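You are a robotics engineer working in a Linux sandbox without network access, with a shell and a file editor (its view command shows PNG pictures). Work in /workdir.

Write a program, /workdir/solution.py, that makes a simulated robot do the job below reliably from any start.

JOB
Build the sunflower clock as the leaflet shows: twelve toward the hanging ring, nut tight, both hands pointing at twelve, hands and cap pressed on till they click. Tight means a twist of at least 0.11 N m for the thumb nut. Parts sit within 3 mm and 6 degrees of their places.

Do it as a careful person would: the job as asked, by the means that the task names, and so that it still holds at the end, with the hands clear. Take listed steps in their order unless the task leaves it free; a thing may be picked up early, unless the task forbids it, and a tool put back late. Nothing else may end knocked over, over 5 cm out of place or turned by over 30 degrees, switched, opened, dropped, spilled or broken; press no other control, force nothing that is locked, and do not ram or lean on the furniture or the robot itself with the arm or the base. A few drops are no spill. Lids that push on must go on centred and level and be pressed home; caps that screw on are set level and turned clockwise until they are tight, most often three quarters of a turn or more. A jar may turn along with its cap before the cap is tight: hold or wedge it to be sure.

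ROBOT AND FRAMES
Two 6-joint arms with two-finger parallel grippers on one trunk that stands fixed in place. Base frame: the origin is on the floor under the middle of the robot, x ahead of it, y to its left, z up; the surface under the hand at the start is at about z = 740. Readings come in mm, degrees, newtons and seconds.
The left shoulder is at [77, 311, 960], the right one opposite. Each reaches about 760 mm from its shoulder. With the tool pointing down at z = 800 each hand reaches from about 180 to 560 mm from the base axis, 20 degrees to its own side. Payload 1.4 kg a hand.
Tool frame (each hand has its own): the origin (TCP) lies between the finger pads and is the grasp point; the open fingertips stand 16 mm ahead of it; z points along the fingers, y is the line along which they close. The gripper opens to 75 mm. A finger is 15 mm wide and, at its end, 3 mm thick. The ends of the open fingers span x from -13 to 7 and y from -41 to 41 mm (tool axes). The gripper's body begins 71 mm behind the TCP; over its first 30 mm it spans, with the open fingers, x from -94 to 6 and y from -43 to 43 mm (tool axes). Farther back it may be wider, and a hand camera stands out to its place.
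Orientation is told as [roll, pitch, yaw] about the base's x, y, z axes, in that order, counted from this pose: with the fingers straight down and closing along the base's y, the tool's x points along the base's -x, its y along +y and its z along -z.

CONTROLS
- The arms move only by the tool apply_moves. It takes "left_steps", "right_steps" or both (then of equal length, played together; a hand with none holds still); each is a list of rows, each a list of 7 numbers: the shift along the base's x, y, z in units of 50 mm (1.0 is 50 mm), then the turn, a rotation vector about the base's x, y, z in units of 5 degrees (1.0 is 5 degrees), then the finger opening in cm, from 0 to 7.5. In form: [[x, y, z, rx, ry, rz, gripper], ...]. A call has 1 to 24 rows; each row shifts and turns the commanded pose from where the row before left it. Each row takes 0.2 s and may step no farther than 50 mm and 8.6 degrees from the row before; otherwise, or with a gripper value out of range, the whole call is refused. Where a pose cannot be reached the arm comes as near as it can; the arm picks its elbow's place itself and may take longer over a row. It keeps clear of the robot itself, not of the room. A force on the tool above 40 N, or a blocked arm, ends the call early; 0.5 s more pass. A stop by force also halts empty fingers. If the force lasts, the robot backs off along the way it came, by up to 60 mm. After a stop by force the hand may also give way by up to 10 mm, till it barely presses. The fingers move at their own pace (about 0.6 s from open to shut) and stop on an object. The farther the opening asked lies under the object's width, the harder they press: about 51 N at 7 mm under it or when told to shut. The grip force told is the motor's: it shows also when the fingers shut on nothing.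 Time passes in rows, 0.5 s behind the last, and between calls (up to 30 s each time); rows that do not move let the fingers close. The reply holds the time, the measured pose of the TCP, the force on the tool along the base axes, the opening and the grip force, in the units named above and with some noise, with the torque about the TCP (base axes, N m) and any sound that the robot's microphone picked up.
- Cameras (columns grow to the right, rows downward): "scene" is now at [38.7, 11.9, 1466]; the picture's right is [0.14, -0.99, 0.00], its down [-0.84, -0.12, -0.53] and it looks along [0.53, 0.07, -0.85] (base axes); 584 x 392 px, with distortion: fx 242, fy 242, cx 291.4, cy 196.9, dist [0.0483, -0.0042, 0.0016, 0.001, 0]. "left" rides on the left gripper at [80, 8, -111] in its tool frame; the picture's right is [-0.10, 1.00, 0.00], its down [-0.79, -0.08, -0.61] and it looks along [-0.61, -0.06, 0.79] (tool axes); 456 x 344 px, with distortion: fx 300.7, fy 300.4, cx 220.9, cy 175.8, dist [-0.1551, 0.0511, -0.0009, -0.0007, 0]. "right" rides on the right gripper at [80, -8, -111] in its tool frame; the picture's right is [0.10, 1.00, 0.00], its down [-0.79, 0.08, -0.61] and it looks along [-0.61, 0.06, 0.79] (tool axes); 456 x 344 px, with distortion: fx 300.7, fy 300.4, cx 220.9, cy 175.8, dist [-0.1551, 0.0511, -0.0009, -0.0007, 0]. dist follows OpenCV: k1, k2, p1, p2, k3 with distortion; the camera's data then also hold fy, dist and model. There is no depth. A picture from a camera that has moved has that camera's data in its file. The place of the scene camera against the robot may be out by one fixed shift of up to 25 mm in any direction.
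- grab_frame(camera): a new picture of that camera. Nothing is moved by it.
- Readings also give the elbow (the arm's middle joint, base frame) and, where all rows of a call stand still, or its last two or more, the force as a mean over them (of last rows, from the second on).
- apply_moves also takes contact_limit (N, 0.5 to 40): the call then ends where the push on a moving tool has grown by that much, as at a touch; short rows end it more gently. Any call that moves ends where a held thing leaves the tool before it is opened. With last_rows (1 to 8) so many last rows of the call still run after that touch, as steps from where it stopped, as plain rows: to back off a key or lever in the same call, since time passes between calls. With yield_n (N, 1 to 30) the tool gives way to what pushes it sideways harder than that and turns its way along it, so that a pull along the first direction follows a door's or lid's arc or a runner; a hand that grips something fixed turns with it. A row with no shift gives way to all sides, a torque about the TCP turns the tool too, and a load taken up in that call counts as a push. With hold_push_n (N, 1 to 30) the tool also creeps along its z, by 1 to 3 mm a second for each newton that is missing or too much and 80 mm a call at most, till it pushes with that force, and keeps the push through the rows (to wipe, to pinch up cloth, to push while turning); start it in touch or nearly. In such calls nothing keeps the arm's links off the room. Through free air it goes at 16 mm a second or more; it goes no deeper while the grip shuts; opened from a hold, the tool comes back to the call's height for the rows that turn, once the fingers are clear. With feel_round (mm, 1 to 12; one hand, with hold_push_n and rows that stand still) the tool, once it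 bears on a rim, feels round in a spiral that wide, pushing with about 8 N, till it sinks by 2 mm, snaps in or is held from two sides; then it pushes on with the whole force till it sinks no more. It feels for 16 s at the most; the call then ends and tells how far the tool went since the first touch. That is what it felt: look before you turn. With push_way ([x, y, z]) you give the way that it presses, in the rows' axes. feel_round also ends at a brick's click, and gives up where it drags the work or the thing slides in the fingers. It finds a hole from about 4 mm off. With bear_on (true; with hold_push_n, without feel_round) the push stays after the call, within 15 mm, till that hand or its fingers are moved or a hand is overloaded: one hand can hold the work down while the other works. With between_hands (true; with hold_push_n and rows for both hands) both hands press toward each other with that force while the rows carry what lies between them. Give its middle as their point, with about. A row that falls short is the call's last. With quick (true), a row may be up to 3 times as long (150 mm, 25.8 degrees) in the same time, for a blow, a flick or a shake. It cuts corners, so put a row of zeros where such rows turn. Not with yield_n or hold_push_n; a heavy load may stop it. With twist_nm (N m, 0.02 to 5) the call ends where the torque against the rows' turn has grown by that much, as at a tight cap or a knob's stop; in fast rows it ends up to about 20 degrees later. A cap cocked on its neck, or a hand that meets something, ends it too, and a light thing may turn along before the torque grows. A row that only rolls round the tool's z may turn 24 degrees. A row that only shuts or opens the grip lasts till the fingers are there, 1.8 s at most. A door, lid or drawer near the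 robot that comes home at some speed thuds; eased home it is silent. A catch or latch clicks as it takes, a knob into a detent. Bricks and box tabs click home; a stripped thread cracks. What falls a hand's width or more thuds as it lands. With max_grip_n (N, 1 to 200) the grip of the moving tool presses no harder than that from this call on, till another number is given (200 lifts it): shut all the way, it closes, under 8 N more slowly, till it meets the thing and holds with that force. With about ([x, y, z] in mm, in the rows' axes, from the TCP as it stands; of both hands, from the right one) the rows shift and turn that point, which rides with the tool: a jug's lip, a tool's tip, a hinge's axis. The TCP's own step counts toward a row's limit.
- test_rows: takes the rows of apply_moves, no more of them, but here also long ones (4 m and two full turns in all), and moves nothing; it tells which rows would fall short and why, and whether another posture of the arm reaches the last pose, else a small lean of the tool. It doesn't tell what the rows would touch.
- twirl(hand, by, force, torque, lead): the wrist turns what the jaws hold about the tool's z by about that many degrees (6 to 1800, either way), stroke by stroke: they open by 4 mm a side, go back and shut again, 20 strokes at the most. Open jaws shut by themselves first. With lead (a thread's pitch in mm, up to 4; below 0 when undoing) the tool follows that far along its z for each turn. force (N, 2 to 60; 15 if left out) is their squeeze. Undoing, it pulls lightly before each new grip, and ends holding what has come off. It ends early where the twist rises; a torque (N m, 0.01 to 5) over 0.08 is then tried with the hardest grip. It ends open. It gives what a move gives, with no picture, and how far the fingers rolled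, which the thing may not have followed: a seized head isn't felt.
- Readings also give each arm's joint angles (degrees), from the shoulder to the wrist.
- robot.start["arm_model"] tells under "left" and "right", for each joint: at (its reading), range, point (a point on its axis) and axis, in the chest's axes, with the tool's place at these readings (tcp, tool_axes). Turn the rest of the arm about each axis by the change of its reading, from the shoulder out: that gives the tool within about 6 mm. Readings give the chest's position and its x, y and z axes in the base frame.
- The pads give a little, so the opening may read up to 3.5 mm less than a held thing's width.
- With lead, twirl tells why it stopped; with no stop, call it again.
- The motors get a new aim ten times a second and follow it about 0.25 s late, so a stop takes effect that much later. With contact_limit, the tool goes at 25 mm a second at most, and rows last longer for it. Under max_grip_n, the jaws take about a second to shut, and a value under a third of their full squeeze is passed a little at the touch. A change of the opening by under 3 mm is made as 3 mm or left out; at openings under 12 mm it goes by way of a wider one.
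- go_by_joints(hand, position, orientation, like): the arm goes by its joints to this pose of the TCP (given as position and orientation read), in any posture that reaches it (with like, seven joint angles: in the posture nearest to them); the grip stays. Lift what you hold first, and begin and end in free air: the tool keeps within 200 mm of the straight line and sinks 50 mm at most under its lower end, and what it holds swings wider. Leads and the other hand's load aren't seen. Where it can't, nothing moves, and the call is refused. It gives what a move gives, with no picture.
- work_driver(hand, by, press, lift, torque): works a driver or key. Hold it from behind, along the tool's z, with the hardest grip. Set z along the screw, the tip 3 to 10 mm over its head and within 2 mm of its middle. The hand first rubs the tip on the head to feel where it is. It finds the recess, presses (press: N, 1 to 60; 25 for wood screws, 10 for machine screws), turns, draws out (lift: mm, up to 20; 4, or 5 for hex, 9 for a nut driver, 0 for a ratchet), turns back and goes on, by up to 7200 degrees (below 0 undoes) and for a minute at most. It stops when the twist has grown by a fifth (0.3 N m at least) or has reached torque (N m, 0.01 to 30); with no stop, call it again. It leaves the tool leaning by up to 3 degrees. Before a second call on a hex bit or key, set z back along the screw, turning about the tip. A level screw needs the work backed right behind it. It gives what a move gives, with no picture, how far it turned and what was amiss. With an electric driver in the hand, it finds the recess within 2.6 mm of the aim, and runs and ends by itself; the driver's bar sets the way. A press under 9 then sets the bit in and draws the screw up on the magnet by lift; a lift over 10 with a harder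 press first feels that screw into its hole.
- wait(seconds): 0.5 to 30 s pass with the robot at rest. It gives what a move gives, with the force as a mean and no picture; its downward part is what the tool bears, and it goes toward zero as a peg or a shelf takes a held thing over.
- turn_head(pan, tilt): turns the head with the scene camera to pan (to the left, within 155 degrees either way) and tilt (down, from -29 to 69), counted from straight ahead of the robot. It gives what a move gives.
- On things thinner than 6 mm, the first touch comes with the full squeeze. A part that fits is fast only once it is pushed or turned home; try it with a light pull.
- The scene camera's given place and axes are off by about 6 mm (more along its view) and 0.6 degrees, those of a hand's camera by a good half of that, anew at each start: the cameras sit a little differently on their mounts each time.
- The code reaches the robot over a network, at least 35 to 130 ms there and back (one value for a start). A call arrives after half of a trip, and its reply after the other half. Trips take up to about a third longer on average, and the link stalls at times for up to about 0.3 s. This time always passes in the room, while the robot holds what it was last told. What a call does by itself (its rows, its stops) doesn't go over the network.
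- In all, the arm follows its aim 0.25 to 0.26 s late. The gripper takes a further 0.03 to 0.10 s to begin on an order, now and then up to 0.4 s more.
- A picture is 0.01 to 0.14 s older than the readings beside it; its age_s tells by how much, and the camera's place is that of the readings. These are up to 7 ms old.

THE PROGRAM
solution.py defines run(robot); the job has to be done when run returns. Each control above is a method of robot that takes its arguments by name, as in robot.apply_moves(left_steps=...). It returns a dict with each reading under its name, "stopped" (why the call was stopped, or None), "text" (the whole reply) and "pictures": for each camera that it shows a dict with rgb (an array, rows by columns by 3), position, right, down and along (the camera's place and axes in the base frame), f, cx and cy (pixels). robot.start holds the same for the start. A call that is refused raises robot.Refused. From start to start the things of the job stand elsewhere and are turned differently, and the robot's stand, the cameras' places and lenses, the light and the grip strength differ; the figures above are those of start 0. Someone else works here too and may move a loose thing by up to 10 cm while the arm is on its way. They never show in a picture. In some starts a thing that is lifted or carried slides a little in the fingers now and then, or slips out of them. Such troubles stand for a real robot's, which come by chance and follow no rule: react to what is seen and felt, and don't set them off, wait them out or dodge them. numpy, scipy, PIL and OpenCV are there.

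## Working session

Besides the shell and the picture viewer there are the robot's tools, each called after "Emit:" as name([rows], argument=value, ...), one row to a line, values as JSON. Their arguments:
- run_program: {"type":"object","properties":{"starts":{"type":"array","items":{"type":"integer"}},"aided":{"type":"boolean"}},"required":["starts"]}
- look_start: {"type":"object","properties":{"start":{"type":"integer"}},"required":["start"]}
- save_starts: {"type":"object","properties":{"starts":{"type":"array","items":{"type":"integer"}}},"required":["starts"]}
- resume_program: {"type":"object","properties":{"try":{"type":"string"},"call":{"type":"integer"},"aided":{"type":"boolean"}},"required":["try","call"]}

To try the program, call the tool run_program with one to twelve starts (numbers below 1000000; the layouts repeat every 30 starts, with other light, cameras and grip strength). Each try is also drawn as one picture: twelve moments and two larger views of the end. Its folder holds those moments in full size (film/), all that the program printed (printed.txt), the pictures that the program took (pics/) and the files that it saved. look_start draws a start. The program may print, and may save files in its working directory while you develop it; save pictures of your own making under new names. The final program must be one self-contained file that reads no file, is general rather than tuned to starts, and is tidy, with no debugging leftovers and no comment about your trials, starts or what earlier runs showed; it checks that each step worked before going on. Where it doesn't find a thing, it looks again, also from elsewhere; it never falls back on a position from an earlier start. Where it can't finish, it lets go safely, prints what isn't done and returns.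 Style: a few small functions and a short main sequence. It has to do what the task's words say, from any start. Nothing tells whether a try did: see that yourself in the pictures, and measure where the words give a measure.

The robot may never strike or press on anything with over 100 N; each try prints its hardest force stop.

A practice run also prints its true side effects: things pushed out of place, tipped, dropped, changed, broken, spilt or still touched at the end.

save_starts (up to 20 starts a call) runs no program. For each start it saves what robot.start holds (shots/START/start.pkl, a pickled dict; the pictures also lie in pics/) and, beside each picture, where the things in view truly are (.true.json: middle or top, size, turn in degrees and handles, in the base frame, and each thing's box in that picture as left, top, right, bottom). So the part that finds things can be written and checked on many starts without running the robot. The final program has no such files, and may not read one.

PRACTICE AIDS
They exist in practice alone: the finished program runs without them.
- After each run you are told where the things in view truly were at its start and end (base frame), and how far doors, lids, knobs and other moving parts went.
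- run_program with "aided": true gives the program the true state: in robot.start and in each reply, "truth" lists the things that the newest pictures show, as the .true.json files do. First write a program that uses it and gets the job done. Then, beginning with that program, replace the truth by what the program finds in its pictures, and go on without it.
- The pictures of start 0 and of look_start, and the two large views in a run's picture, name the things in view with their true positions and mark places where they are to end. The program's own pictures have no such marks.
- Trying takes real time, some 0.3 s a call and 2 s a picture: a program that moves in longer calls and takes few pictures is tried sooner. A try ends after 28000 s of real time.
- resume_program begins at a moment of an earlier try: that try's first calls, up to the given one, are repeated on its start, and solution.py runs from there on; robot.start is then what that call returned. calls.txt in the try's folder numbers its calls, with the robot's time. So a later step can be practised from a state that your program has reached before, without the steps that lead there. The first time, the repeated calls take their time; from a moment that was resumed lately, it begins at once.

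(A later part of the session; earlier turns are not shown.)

```bash
cd /workdir; cat src/a_geometry* src/b_shapes* src/d_arm*
```

```text
"""Builds the sunflower clock: petals, face, thumb nut, hour hand, minute hand, cap.

Lengths are in mm and angles in degrees; a pose is a 4 x 4 matrix in the base frame.
"""
import contextlib
import functools
import itertools
from collections import namedtuple
from operator import itemgetter

import cv2
import numpy as np
from numpy.linalg import inv, norm
from scipy.ndimage import gaussian_filter1d
from scipy.spatial import ConvexHull
from scipy.spatial.transform import Rotation

TABLE, BOARD = 740.0, 749.0
SIDES = {"left": 1, "right": -1}
second = itemgetter(1)


class Missed(Exception):
    """A step did not work out as it should."""


# ---------------------------------------------------------------- poses and joints

def frame(place=(0, 0, 0), yaw=0.0, pitch=0.0, roll=0.0):
    cy, cp, cr = np.cos(np.radians([yaw, pitch, roll]))
    sy, sp, sr = np.sin(np.radians([yaw, pitch, roll]))
    return np.array([[cy * cp, cy * sp * sr - sy * cr, cy * sp * cr + sy * sr, place[0]],
                     [sy * cp, sy * sp * sr + cy * cr, sy * sp * cr - cy * sr, place[1]],
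                     [-sp, cp * sr, cp * cr, place[2]], [0, 0, 0, 1]])


FLIP = frame(pitch=180)
TIP = np.array([2.0, 0, 16])  # middle of the fingertips in the tool frame


def carry(pose, points):
    return np.asarray(points) @ pose[:3, :3].T + pose[:3, 3]


def raised(pose, height):
    return frame((0, 0, height)) @ pose


def level(pose, height):
    return frame((*pose[:2, 3], height), heading(pose))


def unit(vectors):
    return vectors / norm(vectors, axis=-1, keepdims=True)


def wrap(angle, period=360):
    return (angle + period / 2) % period - period / 2


def bearing(vector):
    return np.degrees(np.arctan2(vector[1], vector[0]))


def heading(pose):
    return bearing(pose[:2, 0])


def tilt(pose):
    return np.degrees(np.arccos(np.clip(pose[2, 2], -1, 1)))


def apart(a, b):
    return norm(a[:2, 3] - b[:2, 3])


def nudge(pose, change):
    """The pose shifted and turned (rotation vector) along its own axes."""
    step = frame(change[:3])
    step[:3, :3] = Rotation.from_rotvec(change[3:], degrees=True).as_matrix()
    return pose @ step


def gap(a, b):
    """The change that nudges pose a into pose b."""
    step = inv(a) @ b
    return np.r_[step[:3, 3], Rotation.from_matrix(step[:3, :3]).as_rotvec(degrees=True)]


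def between(a, b, share):
    return nudge(a, share * gap(a, b))


def swung(pose, pivot, place):
    """The pose turned about a pivot till it lies in line with a place."""
    turn = frame(pivot)
    turn[:3, :3] = Rotation.align_vectors([place - pivot], [pose[:3, 3] - pivot])[0].as_matrix()
    return turn @ frame(-pivot) @ pose


def shoulder(side):
    return np.array([60.0, 300 * SIDES[side], 960])


def tool_pose(side, q):
    """Joints: swing, shoulder, elbow, wrist pitch, wrist roll, spin."""
    return (frame(shoulder(side), q[0]) @ frame((20, 0, 0), pitch=q[1]) @ frame((0, 0, 264), pitch=q[2] - 90)
            @ frame((245, 0, 60), pitch=q[3] - 90) @ frame((0, 0, -74), roll=q[4]) @ frame(yaw=q[5])
            @ frame((-44, 0, -166.3)) @ FLIP)


def joints_for(side, pose):
    """The joints that give a tool pose. The arm is never quite stretched: it falls short instead."""
    wrist = carry(pose, (-44, 0, -166.3)) - shoulder(side)
    swing = bearing(wrist)
    turn = frame(yaw=-swing) @ pose @ FLIP
    pitch = np.arctan2(turn[0, 2], turn[2, 2])
    roll, spin = -np.arcsin(turn[1, 2]), np.arctan2(turn[1, 0], turn[1, 1])
    fore, up = np.hypot(245, 60), wrist[2] + 74 * np.cos(pitch)
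    out = min(norm(wrist[:2]) - 20 + 74 * np.sin(pitch), np.sqrt(max(501 ** 2 - up ** 2, 0)))
    bend = np.arccos(np.clip((out ** 2 + up ** 2 - 264 ** 2 - fore ** 2) / (2 * 264 * fore), -1, 1))
    lift = np.arctan2(out, up) - np.arctan2(fore * np.sin(bend), 264 + fore * np.cos(bend))
    elbow = bend + np.arctan2(60, 245)
    return np.r_[swing, np.degrees([lift, elbow, pitch - lift - elbow + np.pi, roll, spin])]


def joint_margin(q):
    """How many degrees the joint nearest to its limit has left."""
    return min(q[1] + 20, q[2] - 43, 160 - q[2], 85 - abs(q[3]), 80 - abs(q[4]), 112 - abs(q[5]))


def rates(function, at):
    """The Jacobian of a function."""
    base = function(at)
    return np.column_stack([(function(at + 1e-3 * e) - base) * 1e3 for e in np.eye(len(at))])



# ---------------------------------------------------------------- shapes of the parts

class Shape:
    """A body made of convex solids, each given as (colour, corner points)."""

    def __init__(self, solids, spacing=2.0):
        self.solids = solids
        self.colours = np.array([colour for colour, _ in solids])
        self.points = np.vstack([points for _, points in solids])
        self.radius = norm(self.points, axis=1).max()
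        hulls = [ConvexHull(points) for _, points in solids]
        planes = [np.unique(hull.equations.round(5), axis=0) for hull in hulls]
        self.first = np.cumsum([0] + [len(p) for p in planes[:-1]])
        self.planes = np.vstack(planes).astype(np.float32)
        self.marks = np.array([[*mark, k] for k, hull in enumerate(hulls) for mark in edge_marks(hull, spacing)])

    def cast(self, eye, rays):
        """Distance and colour of the first solid that each ray meets, in the shape's own axes."""
        normals = self.planes[:, :3]
        slope = rays.astype(np.float32) @ normals.T
        slope[slope == 0] = 1e-9
        reach = -(normals @ eye + self.planes[:, 3]).astype(np.float32) / slope
        enter = np.maximum.reduceat(np.where(slope < 0, reach, 0), self.first, axis=1)
        leave = np.minimum.reduceat(np.where(slope > 0, reach, np.inf), self.first, axis=1)
        enter[enter >= leave] = np.inf
        return enter.min(1), self.colours[enter.argmin(1)]


def edge_marks(hull, spacing):
    """Points along a solid's edges, each with the edge's direction and its two faces' normals."""
    for i, neighbours in enumerate(hull.neighbors):
        for j in neighbours[neighbours > i]:
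            one, other = hull.equations[[i, j], :3]
            if one @ other < 0.9999:
                a, b = hull.points[np.intersect1d(hull.simplices[i], hull.simplices[j])]
                count = max(1, round(norm(b - a) / spacing))
                for share in (np.arange(count) + 0.5) / count:
                    yield [*(a + share * (b - a)), *unit(b - a), *one, *other]


def slab(half_outline, low, high, yaw=0.0):
    """A prism whose outline is mirrored in its x axis."""
    corners = [(x, y * s, z) for x, y in half_outline for s in (1, -1) for z in (low, high)]
    return carry(frame(yaw=yaw), np.unique(corners, axis=0))


def box(*ranges):
    return np.array(list(itertools.product(*ranges)), float)


def lathe(*profile, sides=24):
    angles = np.arange(sides) * 2 * np.pi / sides
    return np.array([(r * np.cos(a), r * np.sin(a), z) for r, z in profile for a in angles])


def clock_hand(colour, blade, bore):
    return Shape([(colour, lathe((9, 0), (9, 8.5), (8.5, 9))), (colour, slab(blade, 0, 3)),
                  ("hole", lathe((bore, 8.9), (bore, 9.05), sides=12))], 1.5)


@functools.cache
def fingers(opening):
    levels = [(16, -2, 0, 3.0), (-10.5, -27, 0.4, 7.5), (-55, -69, 22, 26)]
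    solids = []
    for s in (1, -1):
        rings = [[(x, s * (opening / 2 + y), z) for x, y in ((far, inner), (6, inner), (6, outer), (far, inner + 1))]
                 for z, far, inner, outer in levels]
        solids += [("dark", np.array(rings[0] + rings[1])), ("dark", np.array(rings[1] + rings[2]))]
    return Shape(solids)


PALM = Shape([("palm", box((-94, 10), (-70, 70), (-110, -60)))], 50)
TRAY = Shape([("grey", box((-170, 170), (-420, 420), (TABLE - BOARD, 0)))], 8)
ROUND_TRAY = Shape([("leaflet", box((180, 400), (-235, 235), (0, 300))),
                    ("counter", box((-400, 400), (-900, -585), (0, 220)))], 500)
STAND = Shape([("stand", box((0, 172), (-700, 700), (0, 895)))], 500)

# The clock's origin is the middle of the star's top, with x toward the hanging ring.
STAR = BOARD + 24
RING = np.array([135.0, 0, -3])
SLOTS = [frame(yaw=22.5 + 45 * k) @ frame((85, 0, 0)) for k in range(8)]
FACE_SEAT, NUT_SEAT, HOUR_SEAT, MINUTE_SEAT, CAP_SEAT = (frame((0, 0, z)) for z in (10, 28, 38.7, 50, 59))
BACK_SHAPE = Shape(
    [("foot", lathe((87, -24), (87, -5.5), sides=32)), ("orange", lathe((98.1, -5.5), (98.1, 0), sides=48)),
     ("green", np.vstack([slab([(33.15, 11.15)], 0, 7.35, 22.5 + 45 * k) for k in range(8)])),
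     ("boss", box((-7.8, 7.8), (-7.8, 7.8), (7.35, 23))), ("metal", lathe((4.3, 23), (4.3, 38.7), sides=12)),
     ("metal", lathe((3, 38.7), (3, 50), sides=12)), ("metal", lathe((2, 50), (2, 66), sides=12))]
    + [("orange", slab([(125, 0), (113, 12.4), (102, 20.2), (90, 26.5)], -5.5, 0, 45 * k)) for k in range(8)]
    + [("green", slab([(34.9, 2.4), (59.15, 16.07)], 0, 7.35, 45 * k)) for k in range(8)], 2.5)
PETAL_SHAPE = Shape([
    ("yellow", slab([(-50, 9.85), (-21.6, 6.7)], 0, 10)),
    ("yellow", slab([(-21.6, 11.4), (-8.9, 19.5), (7.9, 22.4), (25.7, 18.4), (40.1, 9), (50, 0)], 0, 10))])
FACE_SHAPE = Shape([("brown", lathe((66, 0), (66, 5), sides=64)), ("brown", lathe((18, 5), (18, 18))),
                    ("hole", box((-8.4, 8.4), (-8.4, 8.4), (17.9, 18.05)))])
NUT_SHAPE = Shape([("brass", lathe((13.3, 0), (14, 0.7), (14, 8.3), (13.3, 9), sides=32)),
                   ("hole", lathe((5, 8.9), (5, 9.05), sides=16))])
HOUR_SHAPE = clock_hand("green", [(6, 2.9), (24.3, 6), (40, 0)], 3.2)
MINUTE_SHAPE = clock_hand("white", [(6, 3), (38, 4), (60, 0)], 2.2)
CAP_SHAPE = Shape([("red", lathe((7.4, 0), (7.5, 9.2), (4, 12)))], 1.5)
LYING_CAP_SHAPE = Shape([("red", carry(frame((-6, 0, 7.5), pitch=90), CAP_SHAPE.points))], 1.5)

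# yaws: the turns to look for; hold: where the fingertips go to grip it; turns: how the hand may stand to it;
# lean: how far the hand may lean as it sets it;
# entries: the heights over its seat at which it has to find its way in, each with the aim that this takes
Part = namedtuple("Part", "name shape colour yaws width hold turns lean entries upright", defaults=[True])
ALL_ROUND, SQUARE, ALONG, ORIGIN = range(0, 360, 15), (0, 90, 180, 270), (0, 180, 155, 205), np.zeros(3)
BACK = Part("clock back", BACK_SHAPE, "green", range(0, 45, 5), 21, (0, 0, 11), SQUARE, 45, [(0, 0)])
PETAL = Part("petal", PETAL_SHAPE, "yellow", ALL_ROUND, 45, (8, 0, 0), (180, 0), 30, [(7.35, 0.6), (2.5, 0.6)])
FACE = Part("face", FACE_SHAPE, "brown", [0], 36, (0, 0, 5), ALL_ROUND, 45, [(56, 2), (13, 0.5)])
NUT = Part("thumb nut", NUT_SHAPE, "brass", [0], 28, ORIGIN, [0], 20, [(38, 1.2), (11.7, 0.6)])
HOUR = Part("hour hand", HOUR_SHAPE, "green", ALL_ROUND, 18, ORIGIN, ALONG, 20, [(27.3, 0.6), (11.3, 0.4)])
MINUTE = Part("minute hand", MINUTE_SHAPE, "white", range(0, 360, 10), 18, ORIGIN, ALONG, 20, [(16, 0.4)])
CAP = Part("cap", CAP_SHAPE, "red", [0], 15, ORIGIN, [0], 20, [(7, 0.4)])
CAP_ON_SIDE = CAP._replace(shape=LYING_CAP_SHAPE, turns=(0, 180), upright=False)
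CAP_ON_TOP = CAP._replace(upright=False)


# ---------------------------------------------------------------- moving

CRUISE = 885.0  # height of the tool between places
STIFFNESS = np.array([80, 80, 80, 20, 12, 12]) * 1000 * np.radians(1) ** 2  # N mm for one degree squared
FRICTION = np.array([[-0.5, -1.9, -1.1, -1.15, -0.75, -0.7], [0.5, 1.3, 1.1, 1.15, 0.75, 0.7]])
LIMITS = np.array([140, 110, 170, 85.5, 85, 116])
HOME = np.array([0, 30, 90, 60, 0, 0])


class Arm:
    """An arm whose readings are off by errors, and whose aim has to lead them against friction."""

    def __init__(self, robot, side):
        self.robot, self.side = robot, side
        self.errors, self.leads, self.clicked = np.zeros(9), FRICTION.copy(), False
        self.read(robot.start)
        self.aim, self.opening = self.joints, 75.0
        self.held, self.hold, self.picture = None, None, None
        picture = robot.start["pictures"][side]
        self.gains = white_balance(picture)
        self.mount = self.told_mount = inv(self.pose) @ camera_pose(picture)

    @property
    def pose(self):
        return self.pose_at(self.joints, self.errors)

    @property
    def bears(self):
        """Whether the shoulder leans on something."""
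        return (self.aim - self.joints)[1] > 2.3

    @property
    def twist(self):
        """The clockwise twist of the wrist in N m, friction included: the mean of what its motor and its lag tell."""
        return (self.torque - 0.175 * (self.aim - self.joints)[5]) / 2

    def offset(self, errors):
        """The errors are six joint angles and a shift; in the home posture the angles don't move the tool."""
        return errors[6:] + (tool_pose(self.side, HOME) - tool_pose(self.side, HOME + errors[:6]))[:3, 3]

    def pose_at(self, q, errors):
        """The tool's true pose at some joint readings."""
        return frame(self.offset(errors)) @ tool_pose(self.side, q + errors[:6])

    def joints_at(self, pose):
        """The joint readings that bring the tool truly to a pose, or as near as is safe."""
        pose = tool_pose(self.side, np.clip(joints_for(self.side, pose), -LIMITS, LIMITS))
        return np.clip(joints_for(self.side, frame(-self.offset(self.errors)) @ pose) - self.errors[:6], -LIMITS, LIMITS)

    def read(self, reply):
        s, side = SIDES[self.side], self.side
        a = reply[side + "_joint angles"]
        q = np.array([-s * a[0], a[1], a[3], a[4], s * (a[5] - 90), s * a[6]])
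        miss = reply[side + "_position"] - tool_pose(side, q)[:3, 3]
        self.joints = q + np.linalg.pinv(rates(lambda x: tool_pose(side, x)[:3, 3], q)) @ miss
        self.width, self.force, self.angles = reply[side + "_width"], np.array(reply[side + "_wrist_force"]), a
        self.torque = reply[side + "_ft_torque"][2]
        self.listen(reply)

    def listen(self, reply):
        self.clicked |= "snap" in reply["text"] or "click" in reply["text"]
        return reply

    def check(self, reply):
        """Reads the reply to a move, which has to have run to its end."""
        self.read(reply)
        if reply["stopped"] or "now the measured one" in reply["text"]:
            self.aim = self.joints
            raise Missed(f"the {self.side} arm was stopped ({reply['stopped']})")

    def play(self, aims, rest=1):
        """Sends the aim through a list of joint vectors, a row each where the step allows."""
        poses, rows = [tool_pose(self.side, q) for q in (self.aim, *aims, *[aims[-1]] * rest)], []
        for a, b in zip(poses, poses[1:]):
            shift, turn = b[:3, 3] - a[:3, 3], a[:3, :3] @ gap(a, b)[3:]
            count = int(max(norm(shift) / 49, norm(turn) / 8.5)) + 1
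            rows += [[*(shift / count / 50), *(turn / count / 5), self.opening / 10]] * count
        self.aim, self.picture = aims[-1], None
        for first in range(0, len(rows), 24):
            self.check(self.robot.apply_moves(**{self.side + "_steps": np.array(rows[first:first + 24]).tolist()}))

    def renew_aim(self):
        """Tells the aim outright, since it drifts when it is told by steps."""
        pose = tool_pose(self.side, self.aim)
        turn = Rotation.from_matrix((pose @ FLIP)[:3, :3]).as_euler("xyz", degrees=True)
        with contextlib.suppress(self.robot.Refused):
            self.check(self.robot.go_by_joints(hand=self.side, position=pose[:3, 3].tolist(),
                                               orientation=turn.tolist(), like=self.angles))

    def follow(self, path, rest=1, learn=True):
        """Takes the joints along a path, and learns how far each one lags."""
        aims, aim, last, run = [], self.aim, self.joints, np.zeros(6)
        for q in path:
            step = np.where(abs(q - last) > np.where((q - last) * run > 0, 0, 0.06), q - last, 0)
            run = np.where(step * run < 0, 0, run) + step
            aim = np.where(step != 0, q + np.where(step > 0, self.leads[1], self.leads[0]), aim)
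            last = last + step
            aims.append(aim)
        self.play(aims, rest)
        if learn:
            lag = np.clip(self.aim - self.joints, FRICTION - 0.8, FRICTION + 0.8)
            self.leads += (run * [[-1], [1]] > 1) * (lag - self.leads) / 2

    def edge(self, point, shift, turn=0.0):
        """Shifts a point of the tool a little: sideways and round with the wrist, down with the shoulder."""
        def place(q):
            pose = self.pose_at(q, self.errors)
            return np.r_[carry(pose, point), wrap(heading(pose) - facing)]

        facing, step, lag = heading(self.pose), np.zeros(6), self.aim - self.joints
        slopes = rates(place, self.joints)
        step[1] = shift[2] * inv(slopes[:3, [1, 3, 4]])[0, 2]
        step[3:] = np.linalg.solve(slopes[[0, 1, 3], 3:], (np.r_[shift, turn] - slopes @ step)[[0, 1, 3]])
        step[5] *= turn != 0
        step[3:5] = np.linalg.solve(slopes[:2, 3:5], shift[:2] - slopes[:2, [1, 5]] @ step[[1, 5]])
        lead = 0.7 * np.where(step > 0, self.leads[1], self.leads[0])
        lag = np.where((abs(step) > 0.04) & ((lead - lag) * step > 0), lead, lag)
        lag[3:] = np.clip(lag, *(1.3 * self.leads))[3:]
        lag[[0, 2]] = 0
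        self.play([self.joints + lag + step], rest=1)

    def settle(self, point, place, tolerance=0.8):
        """Edges a point of the tool to a place near it, and no higher than it is."""
        for _ in range(5):
            miss = place - carry(self.pose, point)
            if self.bears or norm(miss[:2]) < tolerance and miss[2] > -2:
                return
            self.edge(point, np.r_[miss[:2], min(miss[2], 0)])

    def touch_down(self):
        """Lowers the fingertips till they bear on something."""
        for _ in range(5):
            if not self.bears:
                self.edge(TIP, np.array([0, 0, -5]))

    def push(self, force, rest=1):
        """Bears down with a force in newtons, without a sideways part."""
        give = -force * rates(lambda q: tool_pose(self.side, q)[2:3, 3], self.joints)[0] / STIFFNESS
        end = self.joints + give + np.clip(give, *self.leads)
        self.play(np.linspace(self.aim, end, int(abs(end - self.aim).max() / 1.5) + 2)[1:], rest)

    def press(self, force):
        """Bears down by the arm's own control, which can press harder."""
        self.picture = None
        rows = [[0] * 6 + [self.opening / 10]] * 12
        self.read(self.robot.apply_moves(**{self.side + "_steps": rows}, hold_push_n=force, push_way=[0, 0, -1]))
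        self.aim = self.joints
        self.renew_aim()

    def above(self, pose, height, point=TIP):
        """A pose from which shoulder and wrist alone lower a point of the tool straight down into another."""
        q, place = self.joints_at(pose), carry(pose, point) + (0, 0, height)
        for _ in range(3):
            slopes = rates(lambda x: carry(self.pose_at(x, self.errors), point), q)[:, [1, 3, 4]]
            q[[1, 3, 4]] += np.linalg.solve(slopes, place - carry(self.pose_at(q, self.errors), point))
        return self.pose_at(q, self.errors)

    def line(self, start, end, speed):
        """The joints along a straight way, which begins and ends slowly."""
        change, swing = gap(start, end), abs(self.joints_at(end) - self.joints_at(start))[:3].max()
        count = int(max(norm(change[:3]) / speed, norm(change[3:]) / 6, swing * 6 / speed) * 1.5) + 2
        shares = np.sin(np.arange(1, count + 1) / count * np.pi / 2) ** 2
        return [self.joints_at(between(start, end, share)) for share in shares]

    def slide(self, pose, speed=20, **options):
        self.follow(self.line(self.pose, pose, speed), **options)

    def travel(self, pose):
        """Goes up, over at cruising height, and down to a pose."""
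        over = [raised(end, max(0, CRUISE - end[2, 3])) for end in (self.pose, pose)]
        start, end = (joints_for(self.side, p) for p in over)
        count = int(max(apart(*over) / 40, abs(end - start).max() / 7)) + 1
        across = [tool_pose(self.side, q) for q in np.linspace(start, end, count + 1)[1:]]
        self.follow(self.line(self.pose, over[0], 40)
                    + [self.joints_at(raised(p, max(0, CRUISE - p[2, 3]))) for p in across]
                    + self.line(over[1], pose, 40), rest=0)
        self.renew_aim()

    def park(self):
        away = frame((270, 440 * SIDES[self.side], 1010), pitch=-15) @ FLIP
        if apart(self.pose, away) > 25:
            self.travel(away)

    def set_opening(self, opening):
        self.opening = opening
        self.play([self.aim], rest=1)

    def look(self, things=()):
        self.picture = self.picture or self.listen(self.robot.grab_frame(camera=self.side))["pictures"][self.side]
        self.joints = joints_for(self.side, camera_pose(self.picture) @ inv(self.told_mount))
        own = [(fingers(round(self.width)), self.pose), (PALM, self.pose)]
        return View(self.picture, self.gains, self.pose @ self.mount, [*own, *things])

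    def find_fingers(self):
        """Finds out how the camera sits, from where it sees the open fingers."""
        view = self.look()
        shape = view.things.pop(0)[0]
        seen, share = fit(view, shape, self.pose, (5, 5, 5, 0.3, 0.3, 0.3), (20, 12, 8, 5, 3, 2, 2))
        if share > 0.4:
            self.mount = inv(seen) @ view.pose
```

```bash
cd /workdir; cat src/e_bench*
```

```text
# ---------------------------------------------------------------- knowing where things are

LOOSE = FACE, PETAL, HOUR, MINUTE, CAP, NUT
ASKEW = 40, 40, 30, 8, 8, 10  # how far a thing may seem out of place before an arm's errors are known


class Thing:
    def __init__(self, part, pose):
        self.part, self.pose = part, pose


class Relief:
    """The heights of what stands on the table, each widened a little, or much."""

    def __init__(self, things):
        heights = np.full((900, 500), TABLE, np.float32)
        solids = [carry(pose, points) for shape, pose in things for _, points in shape.solids]
        for points in sorted(solids, key=lambda points: points[:, 2].max()):
            cv2.fillConvexPoly(heights, cv2.convexHull(np.int32(points[:, :2] / 2 + (0.5, 450.5))), points[:, 2].max())
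        self.maps = {wide: cv2.dilate(heights, np.ones((wide + 1,) * 2)) for wide in (2, 12)}

    def under(self, points, wide=2):
        x, y = np.clip(points[:, :2] / 2 + (0.5, 450.5), 0, (499, 899)).astype(int).T
        return self.maps[wide][y, x]

    def resting(self, part, pose):
        """The height at which a part would lie at a place, and how far its pose may differ from that."""
        rim = carry(pose, part.shape.marks[::4, :3])
        heights = self.under(np.vstack([rim + shift for shift in box((-4, 4), (-4, 4), [0])]))
        low, high = np.percentile(np.where(heights > CRUISE, TABLE, heights), (0, 95))
        if part is BACK:
            return STAR, (5, 5, 2, 0.5, 0.5, 10)
        return (low + high) / 2, (5, 5, 3, 0.7, 0.7, 10) if high - low < 1 else (5, 5, 5, 8, 8, 10)


class Bench:
    """The arms, and what is known of the things on the table."""

    def __init__(self, robot):
        self.robot, self.arms = robot, [Arm(robot, side) for side in SIDES]
        self.tray, self.clock = None, Thing(BACK, None)
        self.loose, self.mounted = [], []  # mounted things have their poses in the clock's axes
        self.gone = []  # things that were not where they seemed to be
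        self.way, self.failed_ways = None, []  # the last way of gripping that was planned, and those that went wrong
        self.scene_shift, self.state = np.zeros(3), None
        self.doubt = np.diag(np.square([0.4, 0.7, 0.7, 4, 2.5, 2.5, 3, 3, 4] * 2 + [30] * 3))  # see learn_errors

    def things(self, but=None):
        """The (shape, pose) pairs of the parts."""
        held = {arm.held: arm.pose @ arm.hold for arm in self.arms if arm.held}
        parts = [(thing, held.get(thing, thing.pose)) for thing in (self.clock, *self.loose)]
        parts += [(thing, self.clock.pose @ thing.pose) for thing in self.mounted]
        return [(thing.part.shape, pose) for thing, pose in parts if thing is not but]

    def relief(self, but=None):
        return Relief([(TRAY, self.tray), (ROUND_TRAY, self.tray), (STAND, np.eye(4)), *self.things(but)])

    def missing(self, part):
        return (8 if part is PETAL else 1) - sum(thing.part.name == part.name for thing in self.loose + self.mounted)

    def find(self, part):
        """The loose things of a kind."""
        for _ in range(2):
            if found := [thing for thing in self.loose if thing.part.name == part.name]:
                return found
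            self.gather()
        raise Missed(f"the {part.name} was not found")

    def give_up(self, thing, why):
        """Forgets a thing, so that it will be searched for anew."""
        if thing in self.loose:
            self.loose.remove(thing)
            self.gone.append(thing)
        raise Missed(f"the {thing.part.name} {why}")

    def is_on(self, part):
        return sum(thing.part is part for thing in self.mounted) == (8 if part is PETAL else 1)

    @property
    def work_spot(self):
        """A place on the board where both hands reach the pin, and the left one the farthest slots."""
        return np.array([self.tray[0, 3] - 113, 45, STAR])

    def nearest_arm(self, thing):
        return min(self.arms, key=lambda arm: norm(thing.pose[:3, 3] - shoulder(arm.side)))

    def use(self, arm):
        for other in self.arms:
            if other is not arm:
                other.park()

    def spot_clock(self, view, middle, half, step, slack):
        """Searches a picture for the clock, by its face once that is on, else by its hub."""
        part, seat = (FACE, FACE_SEAT) if self.is_on(FACE) else (BACK, np.eye(4))
        height = STAR + seat[2, 3]
        found = spot(view, part, np.r_[middle[:2], height], half, step, 1, lambda _: (height, slack))
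        if not found:
            raise Missed("the clock was not seen")
        return found[0].pose @ inv(seat), found[0].score

    def overview(self):
        """A picture of the whole table, and the middle and half the size of what is to be searched in it."""
        self.use(None)
        picture = self.robot.grab_frame(camera="scene")["pictures"]["scene"]
        view = View(picture, white_balance(picture), frame(self.scene_shift) @ camera_pose(picture))
        _, guess = next(search(view, TRAY, "grey", range(-12, 13, 3), np.array([550, 50, BOARD]), (330, 700), 8))
        tray, share = fit(view, TRAY, guess, (40, 40, 15, 0.2, 0.2, 1), (20, 12, 8, 5, 3, 2, 2))
        if share < 0.35:
            raise Missed("the board was not seen")
        self.tray = level(tray, BOARD)
        view.pose = self.tray @ inv(tray) @ view.pose
        return view, carry(self.tray, (-65, 0, 0)), (320, 570), 2.5

    def find_clock(self):
        """Looks for the clock and its hanging ring with the head."""
        view, *field = self.overview()
        clock, score = self.spot_clock(view, *field, (5, 5, 2, 0.1, 0.1, 10))
        if score < 0.3:
            raise Missed("the clock was not seen")
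        self.clock.pose = toward_ring(view, clock if self.clock.pose is None else turned_like(clock, self.clock.pose))

    def survey(self, view, *field, on_top=False):
        """Searches a picture for the parts whose places aren't known, between the other things or on top of them."""
        own = [*view.things, (ROUND_TRAY, self.tray)]
        for part in filter(self.missing, LOOSE):
            view.things = own + [thing for thing in self.things() if not on_top or thing[0] is part.shape]
            resting = functools.partial(self.relief().resting, part)
            for seen in spot(view, part, *field, self.missing(part) + 2, resting):
                known = [thing.pose for thing in self.gone + self.loose if thing.part.name == part.name]
                if seen.score > 0.4 and self.missing(part) and all(apart(seen.pose, pose) > 20 for pose in known):
                    self.loose.append(Thing(seen.part, seen.pose))

    def gather(self):
        """Looks for missing parts with the head, then with the hands from all round, and last on the clock."""
        self.survey(*self.overview())
        for arm, swing in itertools.product(self.arms, (-40, -5, 25)):
            if any(map(self.missing, LOOSE)):
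                base = frame(shoulder(arm.side), swing * SIDES[arm.side])
                self.use(arm)
                arm.travel(base @ frame((300, 0, 0)) @ FLIP)
                self.survey(arm.look(), carry(base, (470, 0, BOARD - base[2, 3])), (330, 330), 1.8)
        for arm in self.arms:
            if any(map(self.missing, LOOSE)):
                self.face_clock(arm, 70, 930, 0, -5)
                self.survey(arm.look(), carry(self.clock.pose, (0, 0, 10)), (160, 160), 1.5, on_top=True)
        self.gone = []

    def face_clock(self, arm, back, height, turn, pitch):
        """Brings a hand to where its camera sees the clock."""
        place = self.clock.pose[:3, 3]
        self.use(arm)
        arm.opening = 75
        arm.travel(frame((*place[:2], height), bearing(place - shoulder(arm.side)) + turn)
                   @ frame((-back, 0, 0), pitch=pitch) @ FLIP)

    def calibrate(self):
        """Finds the arms' errors from views of the clock, and then the scene camera's."""
        self.robot.turn_head(pan=5, tilt=58)
        self.find_clock()
        for arm in self.arms:
            arm.find_fingers()
            for stand in ((260, 990, 0, -15), (150, 930, 40, -14), (90, 890, 0, -20), (150, 900, -40, -26)):
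                self.face_clock(arm, *stand)
                self.sight_clock(arm, ASKEW)
                self.learn_errors(arm, moved=False)
        true = self.clock.pose
        self.find_clock()
        self.scene_shift[:2] += (true - self.clock.pose)[:2, 3]
        self.find_clock()
        self.gather()

    def sight_clock(self, arm, slack=(10, 10, 5, 0.7, 0.7, 10)):
        """Looks where the clock is, and searches round that place if it isn't there."""
        view, last = arm.look(), self.clock.pose
        own = view.things

        def match(guess, *reaches):
            self.clock.pose = guess
            view.things = own + self.things(but=self.clock)
            return fit(view, BACK_SHAPE, guess, slack, *reaches)

        pose, share = match(last)
        if share < 0.65:
            view.things = own
            found = self.spot_clock(view, last[:3, 3], (250, 250), 2, slack)[0]
            if not self.is_on(FACE):
                found = turned_like(found, last)
            guesses = [found] + [swung(last, view.eye, found[:3, 3]) @ frame(yaw=yaw) for yaw in (0, -10, 10)]
            pose, share = max([(pose, share), *map(match, guesses[:4 if slack is ASKEW else 1])], key=second)
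        if self.is_on(FACE):  # little of the back shows, so the face's rim has to lead the way to the pin
            self.clock.pose = pose
            view.things = own + [thing for thing in self.things() if thing[0] is not FACE_SHAPE]
            face = fit(view, FACE_SHAPE, pose @ FACE_SEAT, (*slack[:5], 0.1))[0]
            pose, share = match(face @ inv(FACE_SEAT), (4, 3, 2, 2))
        self.clock.pose = pose if share > 0.5 else last
        if share <= 0.5:
            raise Missed("the clock is not where it was")

    def read_dial(self, arm):
        """Tells by the numerals how the clock is turned."""
        face, match = toward_twelve(arm.look(self.things()[1:]), self.clock.pose @ FACE_SEAT)
        if match < 0.3:
            raise Missed("the numerals were not seen")
        self.clock.pose = turned_like(self.clock.pose, face)

    def learn_errors(self, arm, moved=True):
        """The clock, as just seen, lies level at a known height; a Kalman filter draws the arms' errors from that."""
        seen, own = inv(arm.pose) @ self.clock.pose, np.arange(9) + 9 * self.arms.index(arm)

        def miss(x):
            return gap(frame((x[18], x[19], STAR), x[20]), arm.pose_at(arm.joints, x[own]) @ seen)

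        if self.state is None or moved:
            self.state = np.r_[self.arms[0].errors, self.arms[1].errors, self.clock.pose[:2, 3],
                               heading(self.clock.pose)]
        slopes = rates(miss, self.state)
        for moved in (moved, True):
            doubt = self.doubt + np.diag(np.square([0.05] * 18 + [50.0 * moved] * 3))
            weights = inv(slopes @ doubt @ slopes.T + np.diag(np.square([1.5] * 3 + [0.3] * 3)))
            if miss(self.state) @ weights @ miss(self.state) < 40:
                break
        gain, before = doubt @ slopes.T @ weights, self.state
        for _ in range(3):
            self.state = before - gain @ (miss(self.state) - slopes @ (self.state - before))
        self.doubt = doubt - gain @ slopes @ doubt
        self.arms[0].errors, self.arms[1].errors = self.state[:9], self.state[9:18]
        self.clock.pose = arm.pose @ seen

    def sight_hold(self, arm, slack=(1, 0.5, 1, 0.5, 1, 1)):
        """Looks how the held part sits in the hand, where it may slide and turn between the pads."""
        pose, share = fit_round(arm.look(self.things(but=arm.held)), arm.held.part.shape, arm.pose @ arm.hold, slack,
                                inv(arm.hold) @ frame(TIP - (0, 0, 5)))
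        if share < 0.22:
            raise Missed(f"the {arm.held.part.name} is not in the hand")
        arm.hold = inv(arm.pose) @ pose

    def sight(self, arm, thing):
        """Makes sure of a thing's pose from close by."""
        if thing is self.clock:
            return self.sight_clock(arm)
        pose, share = fit_round(arm.look(self.things(but=thing)), thing.part.shape, thing.pose, (4, 4, 2, 0.7, 0.7, 3))
        if share < 0.5:
            raise Missed(f"the {thing.part.name} is not where it was")
        thing.pose = pose

    def locate(self, arm, thing):
        """Looks closely for a thing round its last place."""
        if thing is self.clock:
            self.sight_clock(arm)
            if self.is_on(FACE):
                self.read_dial(arm)
            return self.learn_errors(arm)
        view, part = arm.look(self.things(but=thing)), thing.part if thing.part.upright else CAP
        resting = functools.partial(self.relief(but=thing).resting, part)
        found = spot(view, part, thing.pose[:3, 3], (130, 130), 1.5, 3, resting)
        for reaches in (4, 3, 2, 2), (12, 8, 5, 3, 2):
            found.append(closer_look(view, part, thing.pose, resting(thing.pose)[1], reaches))
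        seen = max(found, key=lambda seen: seen.score - apart(seen.pose, thing.pose) / 300)
        if seen.score < 0.5:
            self.give_up(thing, "is not where it was")
        thing.pose, thing.part = seen.pose, seen.part


# ---------------------------------------------------------------- choosing grips

ROOM = 7  # between an open finger and the part
PITCHES = (-10, 3, -16, -24, -33, -40, 16, 28, 37)
BODY = np.vstack([box(range(-94, 11, 20), range(-48, 49, 16), [-68]), box((58, 80, 102), (-30, -10, 10, 30), (-89, -133)),
                  box((-85, -5), (-40, 40), (-160, -240))])
Plan = namedtuple("Plan", "arm tool target kind")


def grip(part, turn, pitch, along=0):
    """The tool's pose in a part's axes, with the fingertips' lowest edge at the part's hold, or along from it."""
    return frame(part.hold + np.array([along, 0, abs(pitch) * 0.07]), turn, pitch) @ FLIP @ frame(-TIP)


def strain(relief, arm, tool, opening, rise=0):
    """How awkward a tool pose is; infinite if it, or a rise above it, is out of reach or something is in the way."""
    top = raised(tool, rise)
    if norm(tool[:3, 3] - shoulder(arm.side)) > 790 or (margin := joint_margin(q := joints_for(arm.side, top))) < 0:
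        return np.inf
    if (margin := min(margin, joint_margin(arm.joints_at(top)))) < 0:
        return np.inf
    tips, body = carry(tool, fingers(opening).marks[::5, :3]), carry(tool, BODY)
    sunk = (relief.under(tips) - tips[:, 2]).max()
    if sunk > 6 or (relief.under(body, 12) - body[:, 2]).max() > -6:
        return np.inf
    return 10 / (margin + 3) + max(sunk, 0) / 3 + abs(tilt(tool @ FLIP) - 10) / 15 + abs(q[5]) / 300


def holds(relief, part, poses, ways, rise=0):
    """For each (arm, turn, pitch, along) that can hold a part at one of some poses: the least strain, and the pose."""
    best = {}
    for way in ways:
        tool = grip(part, *way[1:])
        costs = [strain(relief, way[0], pose @ tool, part.width + 2 * ROOM, rise) for pose in poses]
        if min(costs, default=np.inf) < np.inf:
            best[way] = min(costs), poses[np.argmin(costs)]
    return best


def alike(part, pose):
    """The poses of a part that can't be told from one pose."""
    return [pose @ frame(yaw=yaw) for yaw in (ALL_ROUND if len(part.turns) == 1 else [0])]


def spare_places(bench, relief, thing):
    """Free, flat places for a thing, clear of the clock's way to the work spot; the nearest come first."""
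    radius = thing.part.shape.radius
    way = np.linspace(bench.clock.pose[:2, 3], bench.work_spot[:2], 8)
    disc = lathe(*[(r, 0) for r in np.linspace(3, max(radius + 6, 35), 6)], sides=30)
    places = []
    for place in box(range(250, 600, 15), bench.tray[1, 3] + np.arange(-450, 451, 15), [0]):
        heights = relief.under(place + disc)
        if np.ptp(heights) < 1 and heights[0] < BOARD + 1 and norm(way - place[:2], axis=1).min() > 155 + radius:
            places.append(place + (0, 0, heights[0]))

    def awkward(place):
        return norm(place - thing.pose[:3, 3]) / 3 + max(60, min(abs(norm(place - shoulder(s)) - 480) for s in SIDES))

    chosen = []
    for place in sorted(places, key=awkward):
        if all(norm(place - other) > 50 for other in chosen):
            chosen.append(place)
    return chosen


def plan(bench, thing, goal, aside=False):
    """How to take a thing to its goal, or else to a place from which it can be taken there."""
    part, relief = thing.part, bench.relief(but=thing)
    stances = itertools.product(part.turns, PITCHES) if part.upright else ((180, -34), (180, -22), (0, 45))
    ways = [(arm, *stance) for stance in stances for arm in bench.arms]
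    takes = holds(relief, part, alike(part, thing.pose), ways)
    if part is PETAL and not takes:
        takes = holds(relief, part, [thing.pose], [(*way, along) for way in ways for along in (12, -18, -46)])
    if part.upright:
        ways = [way for way in ways if abs(way[2]) < part.lean]
        sets = holds(relief, part, alike(part, goal), ways, part.entries[0][0] + 5)
    else:
        place = spare_places(bench, relief, thing)[0] + (0, 0, 8)
        sets = holds(relief, part, [frame(place, yaw, -75) @ frame((0, 0, -7)) for yaw in ALL_ROUND], ways)

    def best(first, then):
        costs = [(way, first[way][0] + then[way][0] + bench.failed_ways.count(way)) for way in first if way in then]
        return min(costs, key=second, default=(None, 50))

    if not sets and not aside:
        raise Missed(f"the place for the {part.name} is out of reach")
    way, target = best(takes, sets)[0], None
    if way and not aside and tilt(thing.pose) < 6:
        target = sets[way][1]
    elif takes and part is not BACK:
        least = np.inf
        for rank, place in enumerate(spare_places(bench, relief, thing)):
            for yaw in range(0, 360, 30) if len(part.turns) > 1 else [0]:
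                there = holds(relief, part, alike(part, frame(place, yaw)), {**takes, **sets})
                (one, cost), more = best(takes, there), best(there, sets)[1]
                if one and cost + more + rank / 8 < least:
                    way, target, least = one, there[one][1], cost + more + rank / 8
            if least < 3 + rank:
                break
    if target is None:
        return plan_drag(bench, thing)
    thing.pose, bench.way = takes[way][1], way
    return Plan(way[0], thing.pose @ grip(part, *way[1:]), target, "set" if apart(target, goal) < 1 else "move")


def shove(shape, tips, way):
    """Yields, for every 20 mm that each of some fingertips goes one way, the pose it has shoved a flat shape into.

    The tips and the way are complex numbers in the shape's axes.
    """
    rim, places, turns = shape.marks[:, :2] @ (1, 1j), 0 * tips, 0 * tips.real
    for length in range(2, 162, 2):
        spins = np.exp(1j * turns)
        own = (tips + length * way - places) / spins
        near = rim[abs(own[:, None] - rim).argmin(1)]
        normal = np.exp(1j * np.angle(near - own))
        push = normal * np.exp(1j * np.clip(np.angle(way / spins / normal), -0.4, 0.4))
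        turn = (near.conj() * push).imag / (0.7 * rim.var())
        amount = np.maximum(4 - abs(near - own), 0) / ((push + 1j * turn * near) / normal).real
        places, turns = places + amount * push * spins, turns + amount * turn
        if length % 20 == 0:
            yield length, [frame((z.real, z.imag, 0), np.degrees(angle)) for z, angle in zip(places, turns)]


def lanes(arm, thing, relief):
    """Ways to shove a thing, the best first: the cost, a frame at the thing's rim with x along the way, how far."""
    marks, flat = thing.part.shape.marks[:, :3], level(thing.pose, 0)
    rim = carry(thing.pose, marks)
    floor = BOARD if np.percentile((rim - marks)[:, 2], 75) > (TABLE + BOARD) / 2 else TABLE
    handle, base = (-20 * (thing.part is PETAL), 0, 0), lathe((25, 0), sides=8)

    def awkward(pose):
        far = norm((carry(pose, handle) - shoulder(arm.side))[:2]) - 470
        return (max(far, 290 - pose[0, 3], 0) + 40 * (relief.under(carry(pose, base)).min() < floor)
                + 30 * (relief.under(carry(pose, marks[::4]), 12).max() > floor))

    found = []
    for yaw in range(0, 360, 15):
        lane, cost = frame((*flat[:2, 3], floor), yaw), 0
        x, y, _ = carry(inv(lane), rim).T
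        tips = np.array([x[abs(y - aside) < 5].min() - 5 + 1j * aside for aside in np.arange(y.min(), y.max(), 4)])
        way = np.exp(1j * np.radians(yaw - heading(flat)))
        for length, moves in shove(thing.part.shape, tips * way, way):
            cost += 1 + 4 * max(relief.under(rim + length * lane[:3, 0]).max() - floor, 0)
            ends = np.convolve([awkward(flat @ move) for move in (np.eye(4), *moves, np.eye(4))], [1 / 3] * 3, "valid")
            found += [(cost + end, lane @ frame((tip.real, tip.imag, 0)), length)
                      for end, tip, move in zip(ends, tips, moves) if norm(move[:2, 3]) > 20]
    return sorted(found, key=itemgetter(0))


def plan_drag(bench, thing):
    """How to shove a thing that can't be gripped to a better place, with the shut fingers' tips behind it."""
    arm, relief = bench.nearest_arm(thing), bench.relief(but=thing)

    @functools.cache
    def poke(turn, *point):
        tools = [frame(point, bearing(point - shoulder(arm.side)), pitch) @ frame(yaw=turn) @ FLIP @ frame(-TIP)
                 for pitch in (37, 25, 0, -15, -25, -33, -40, -46, -51, -55)]
        return min(((tool, strain(relief, arm, tool, 0)) for tool in tools), key=second)

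    best, least = None, np.inf
    for (cost, lane, length), room, turn in itertools.product(lanes(arm, thing, relief), (14, 8, 3), (0, 90, -90)):
        own = cost / 12 + 6 / room
        if own < least:
            start, first = poke(turn, *carry(lane, (-room, 0, 0)))
            if own + first < least:
                end, then = poke(turn, *carry(lane, (length, 0, 0)))
                if own + first + then / 4 < least:
                    best, least = Plan(arm, start, end, "drag"), own + first + then / 4
    return best or bench.give_up(thing, "is out of reach")
```

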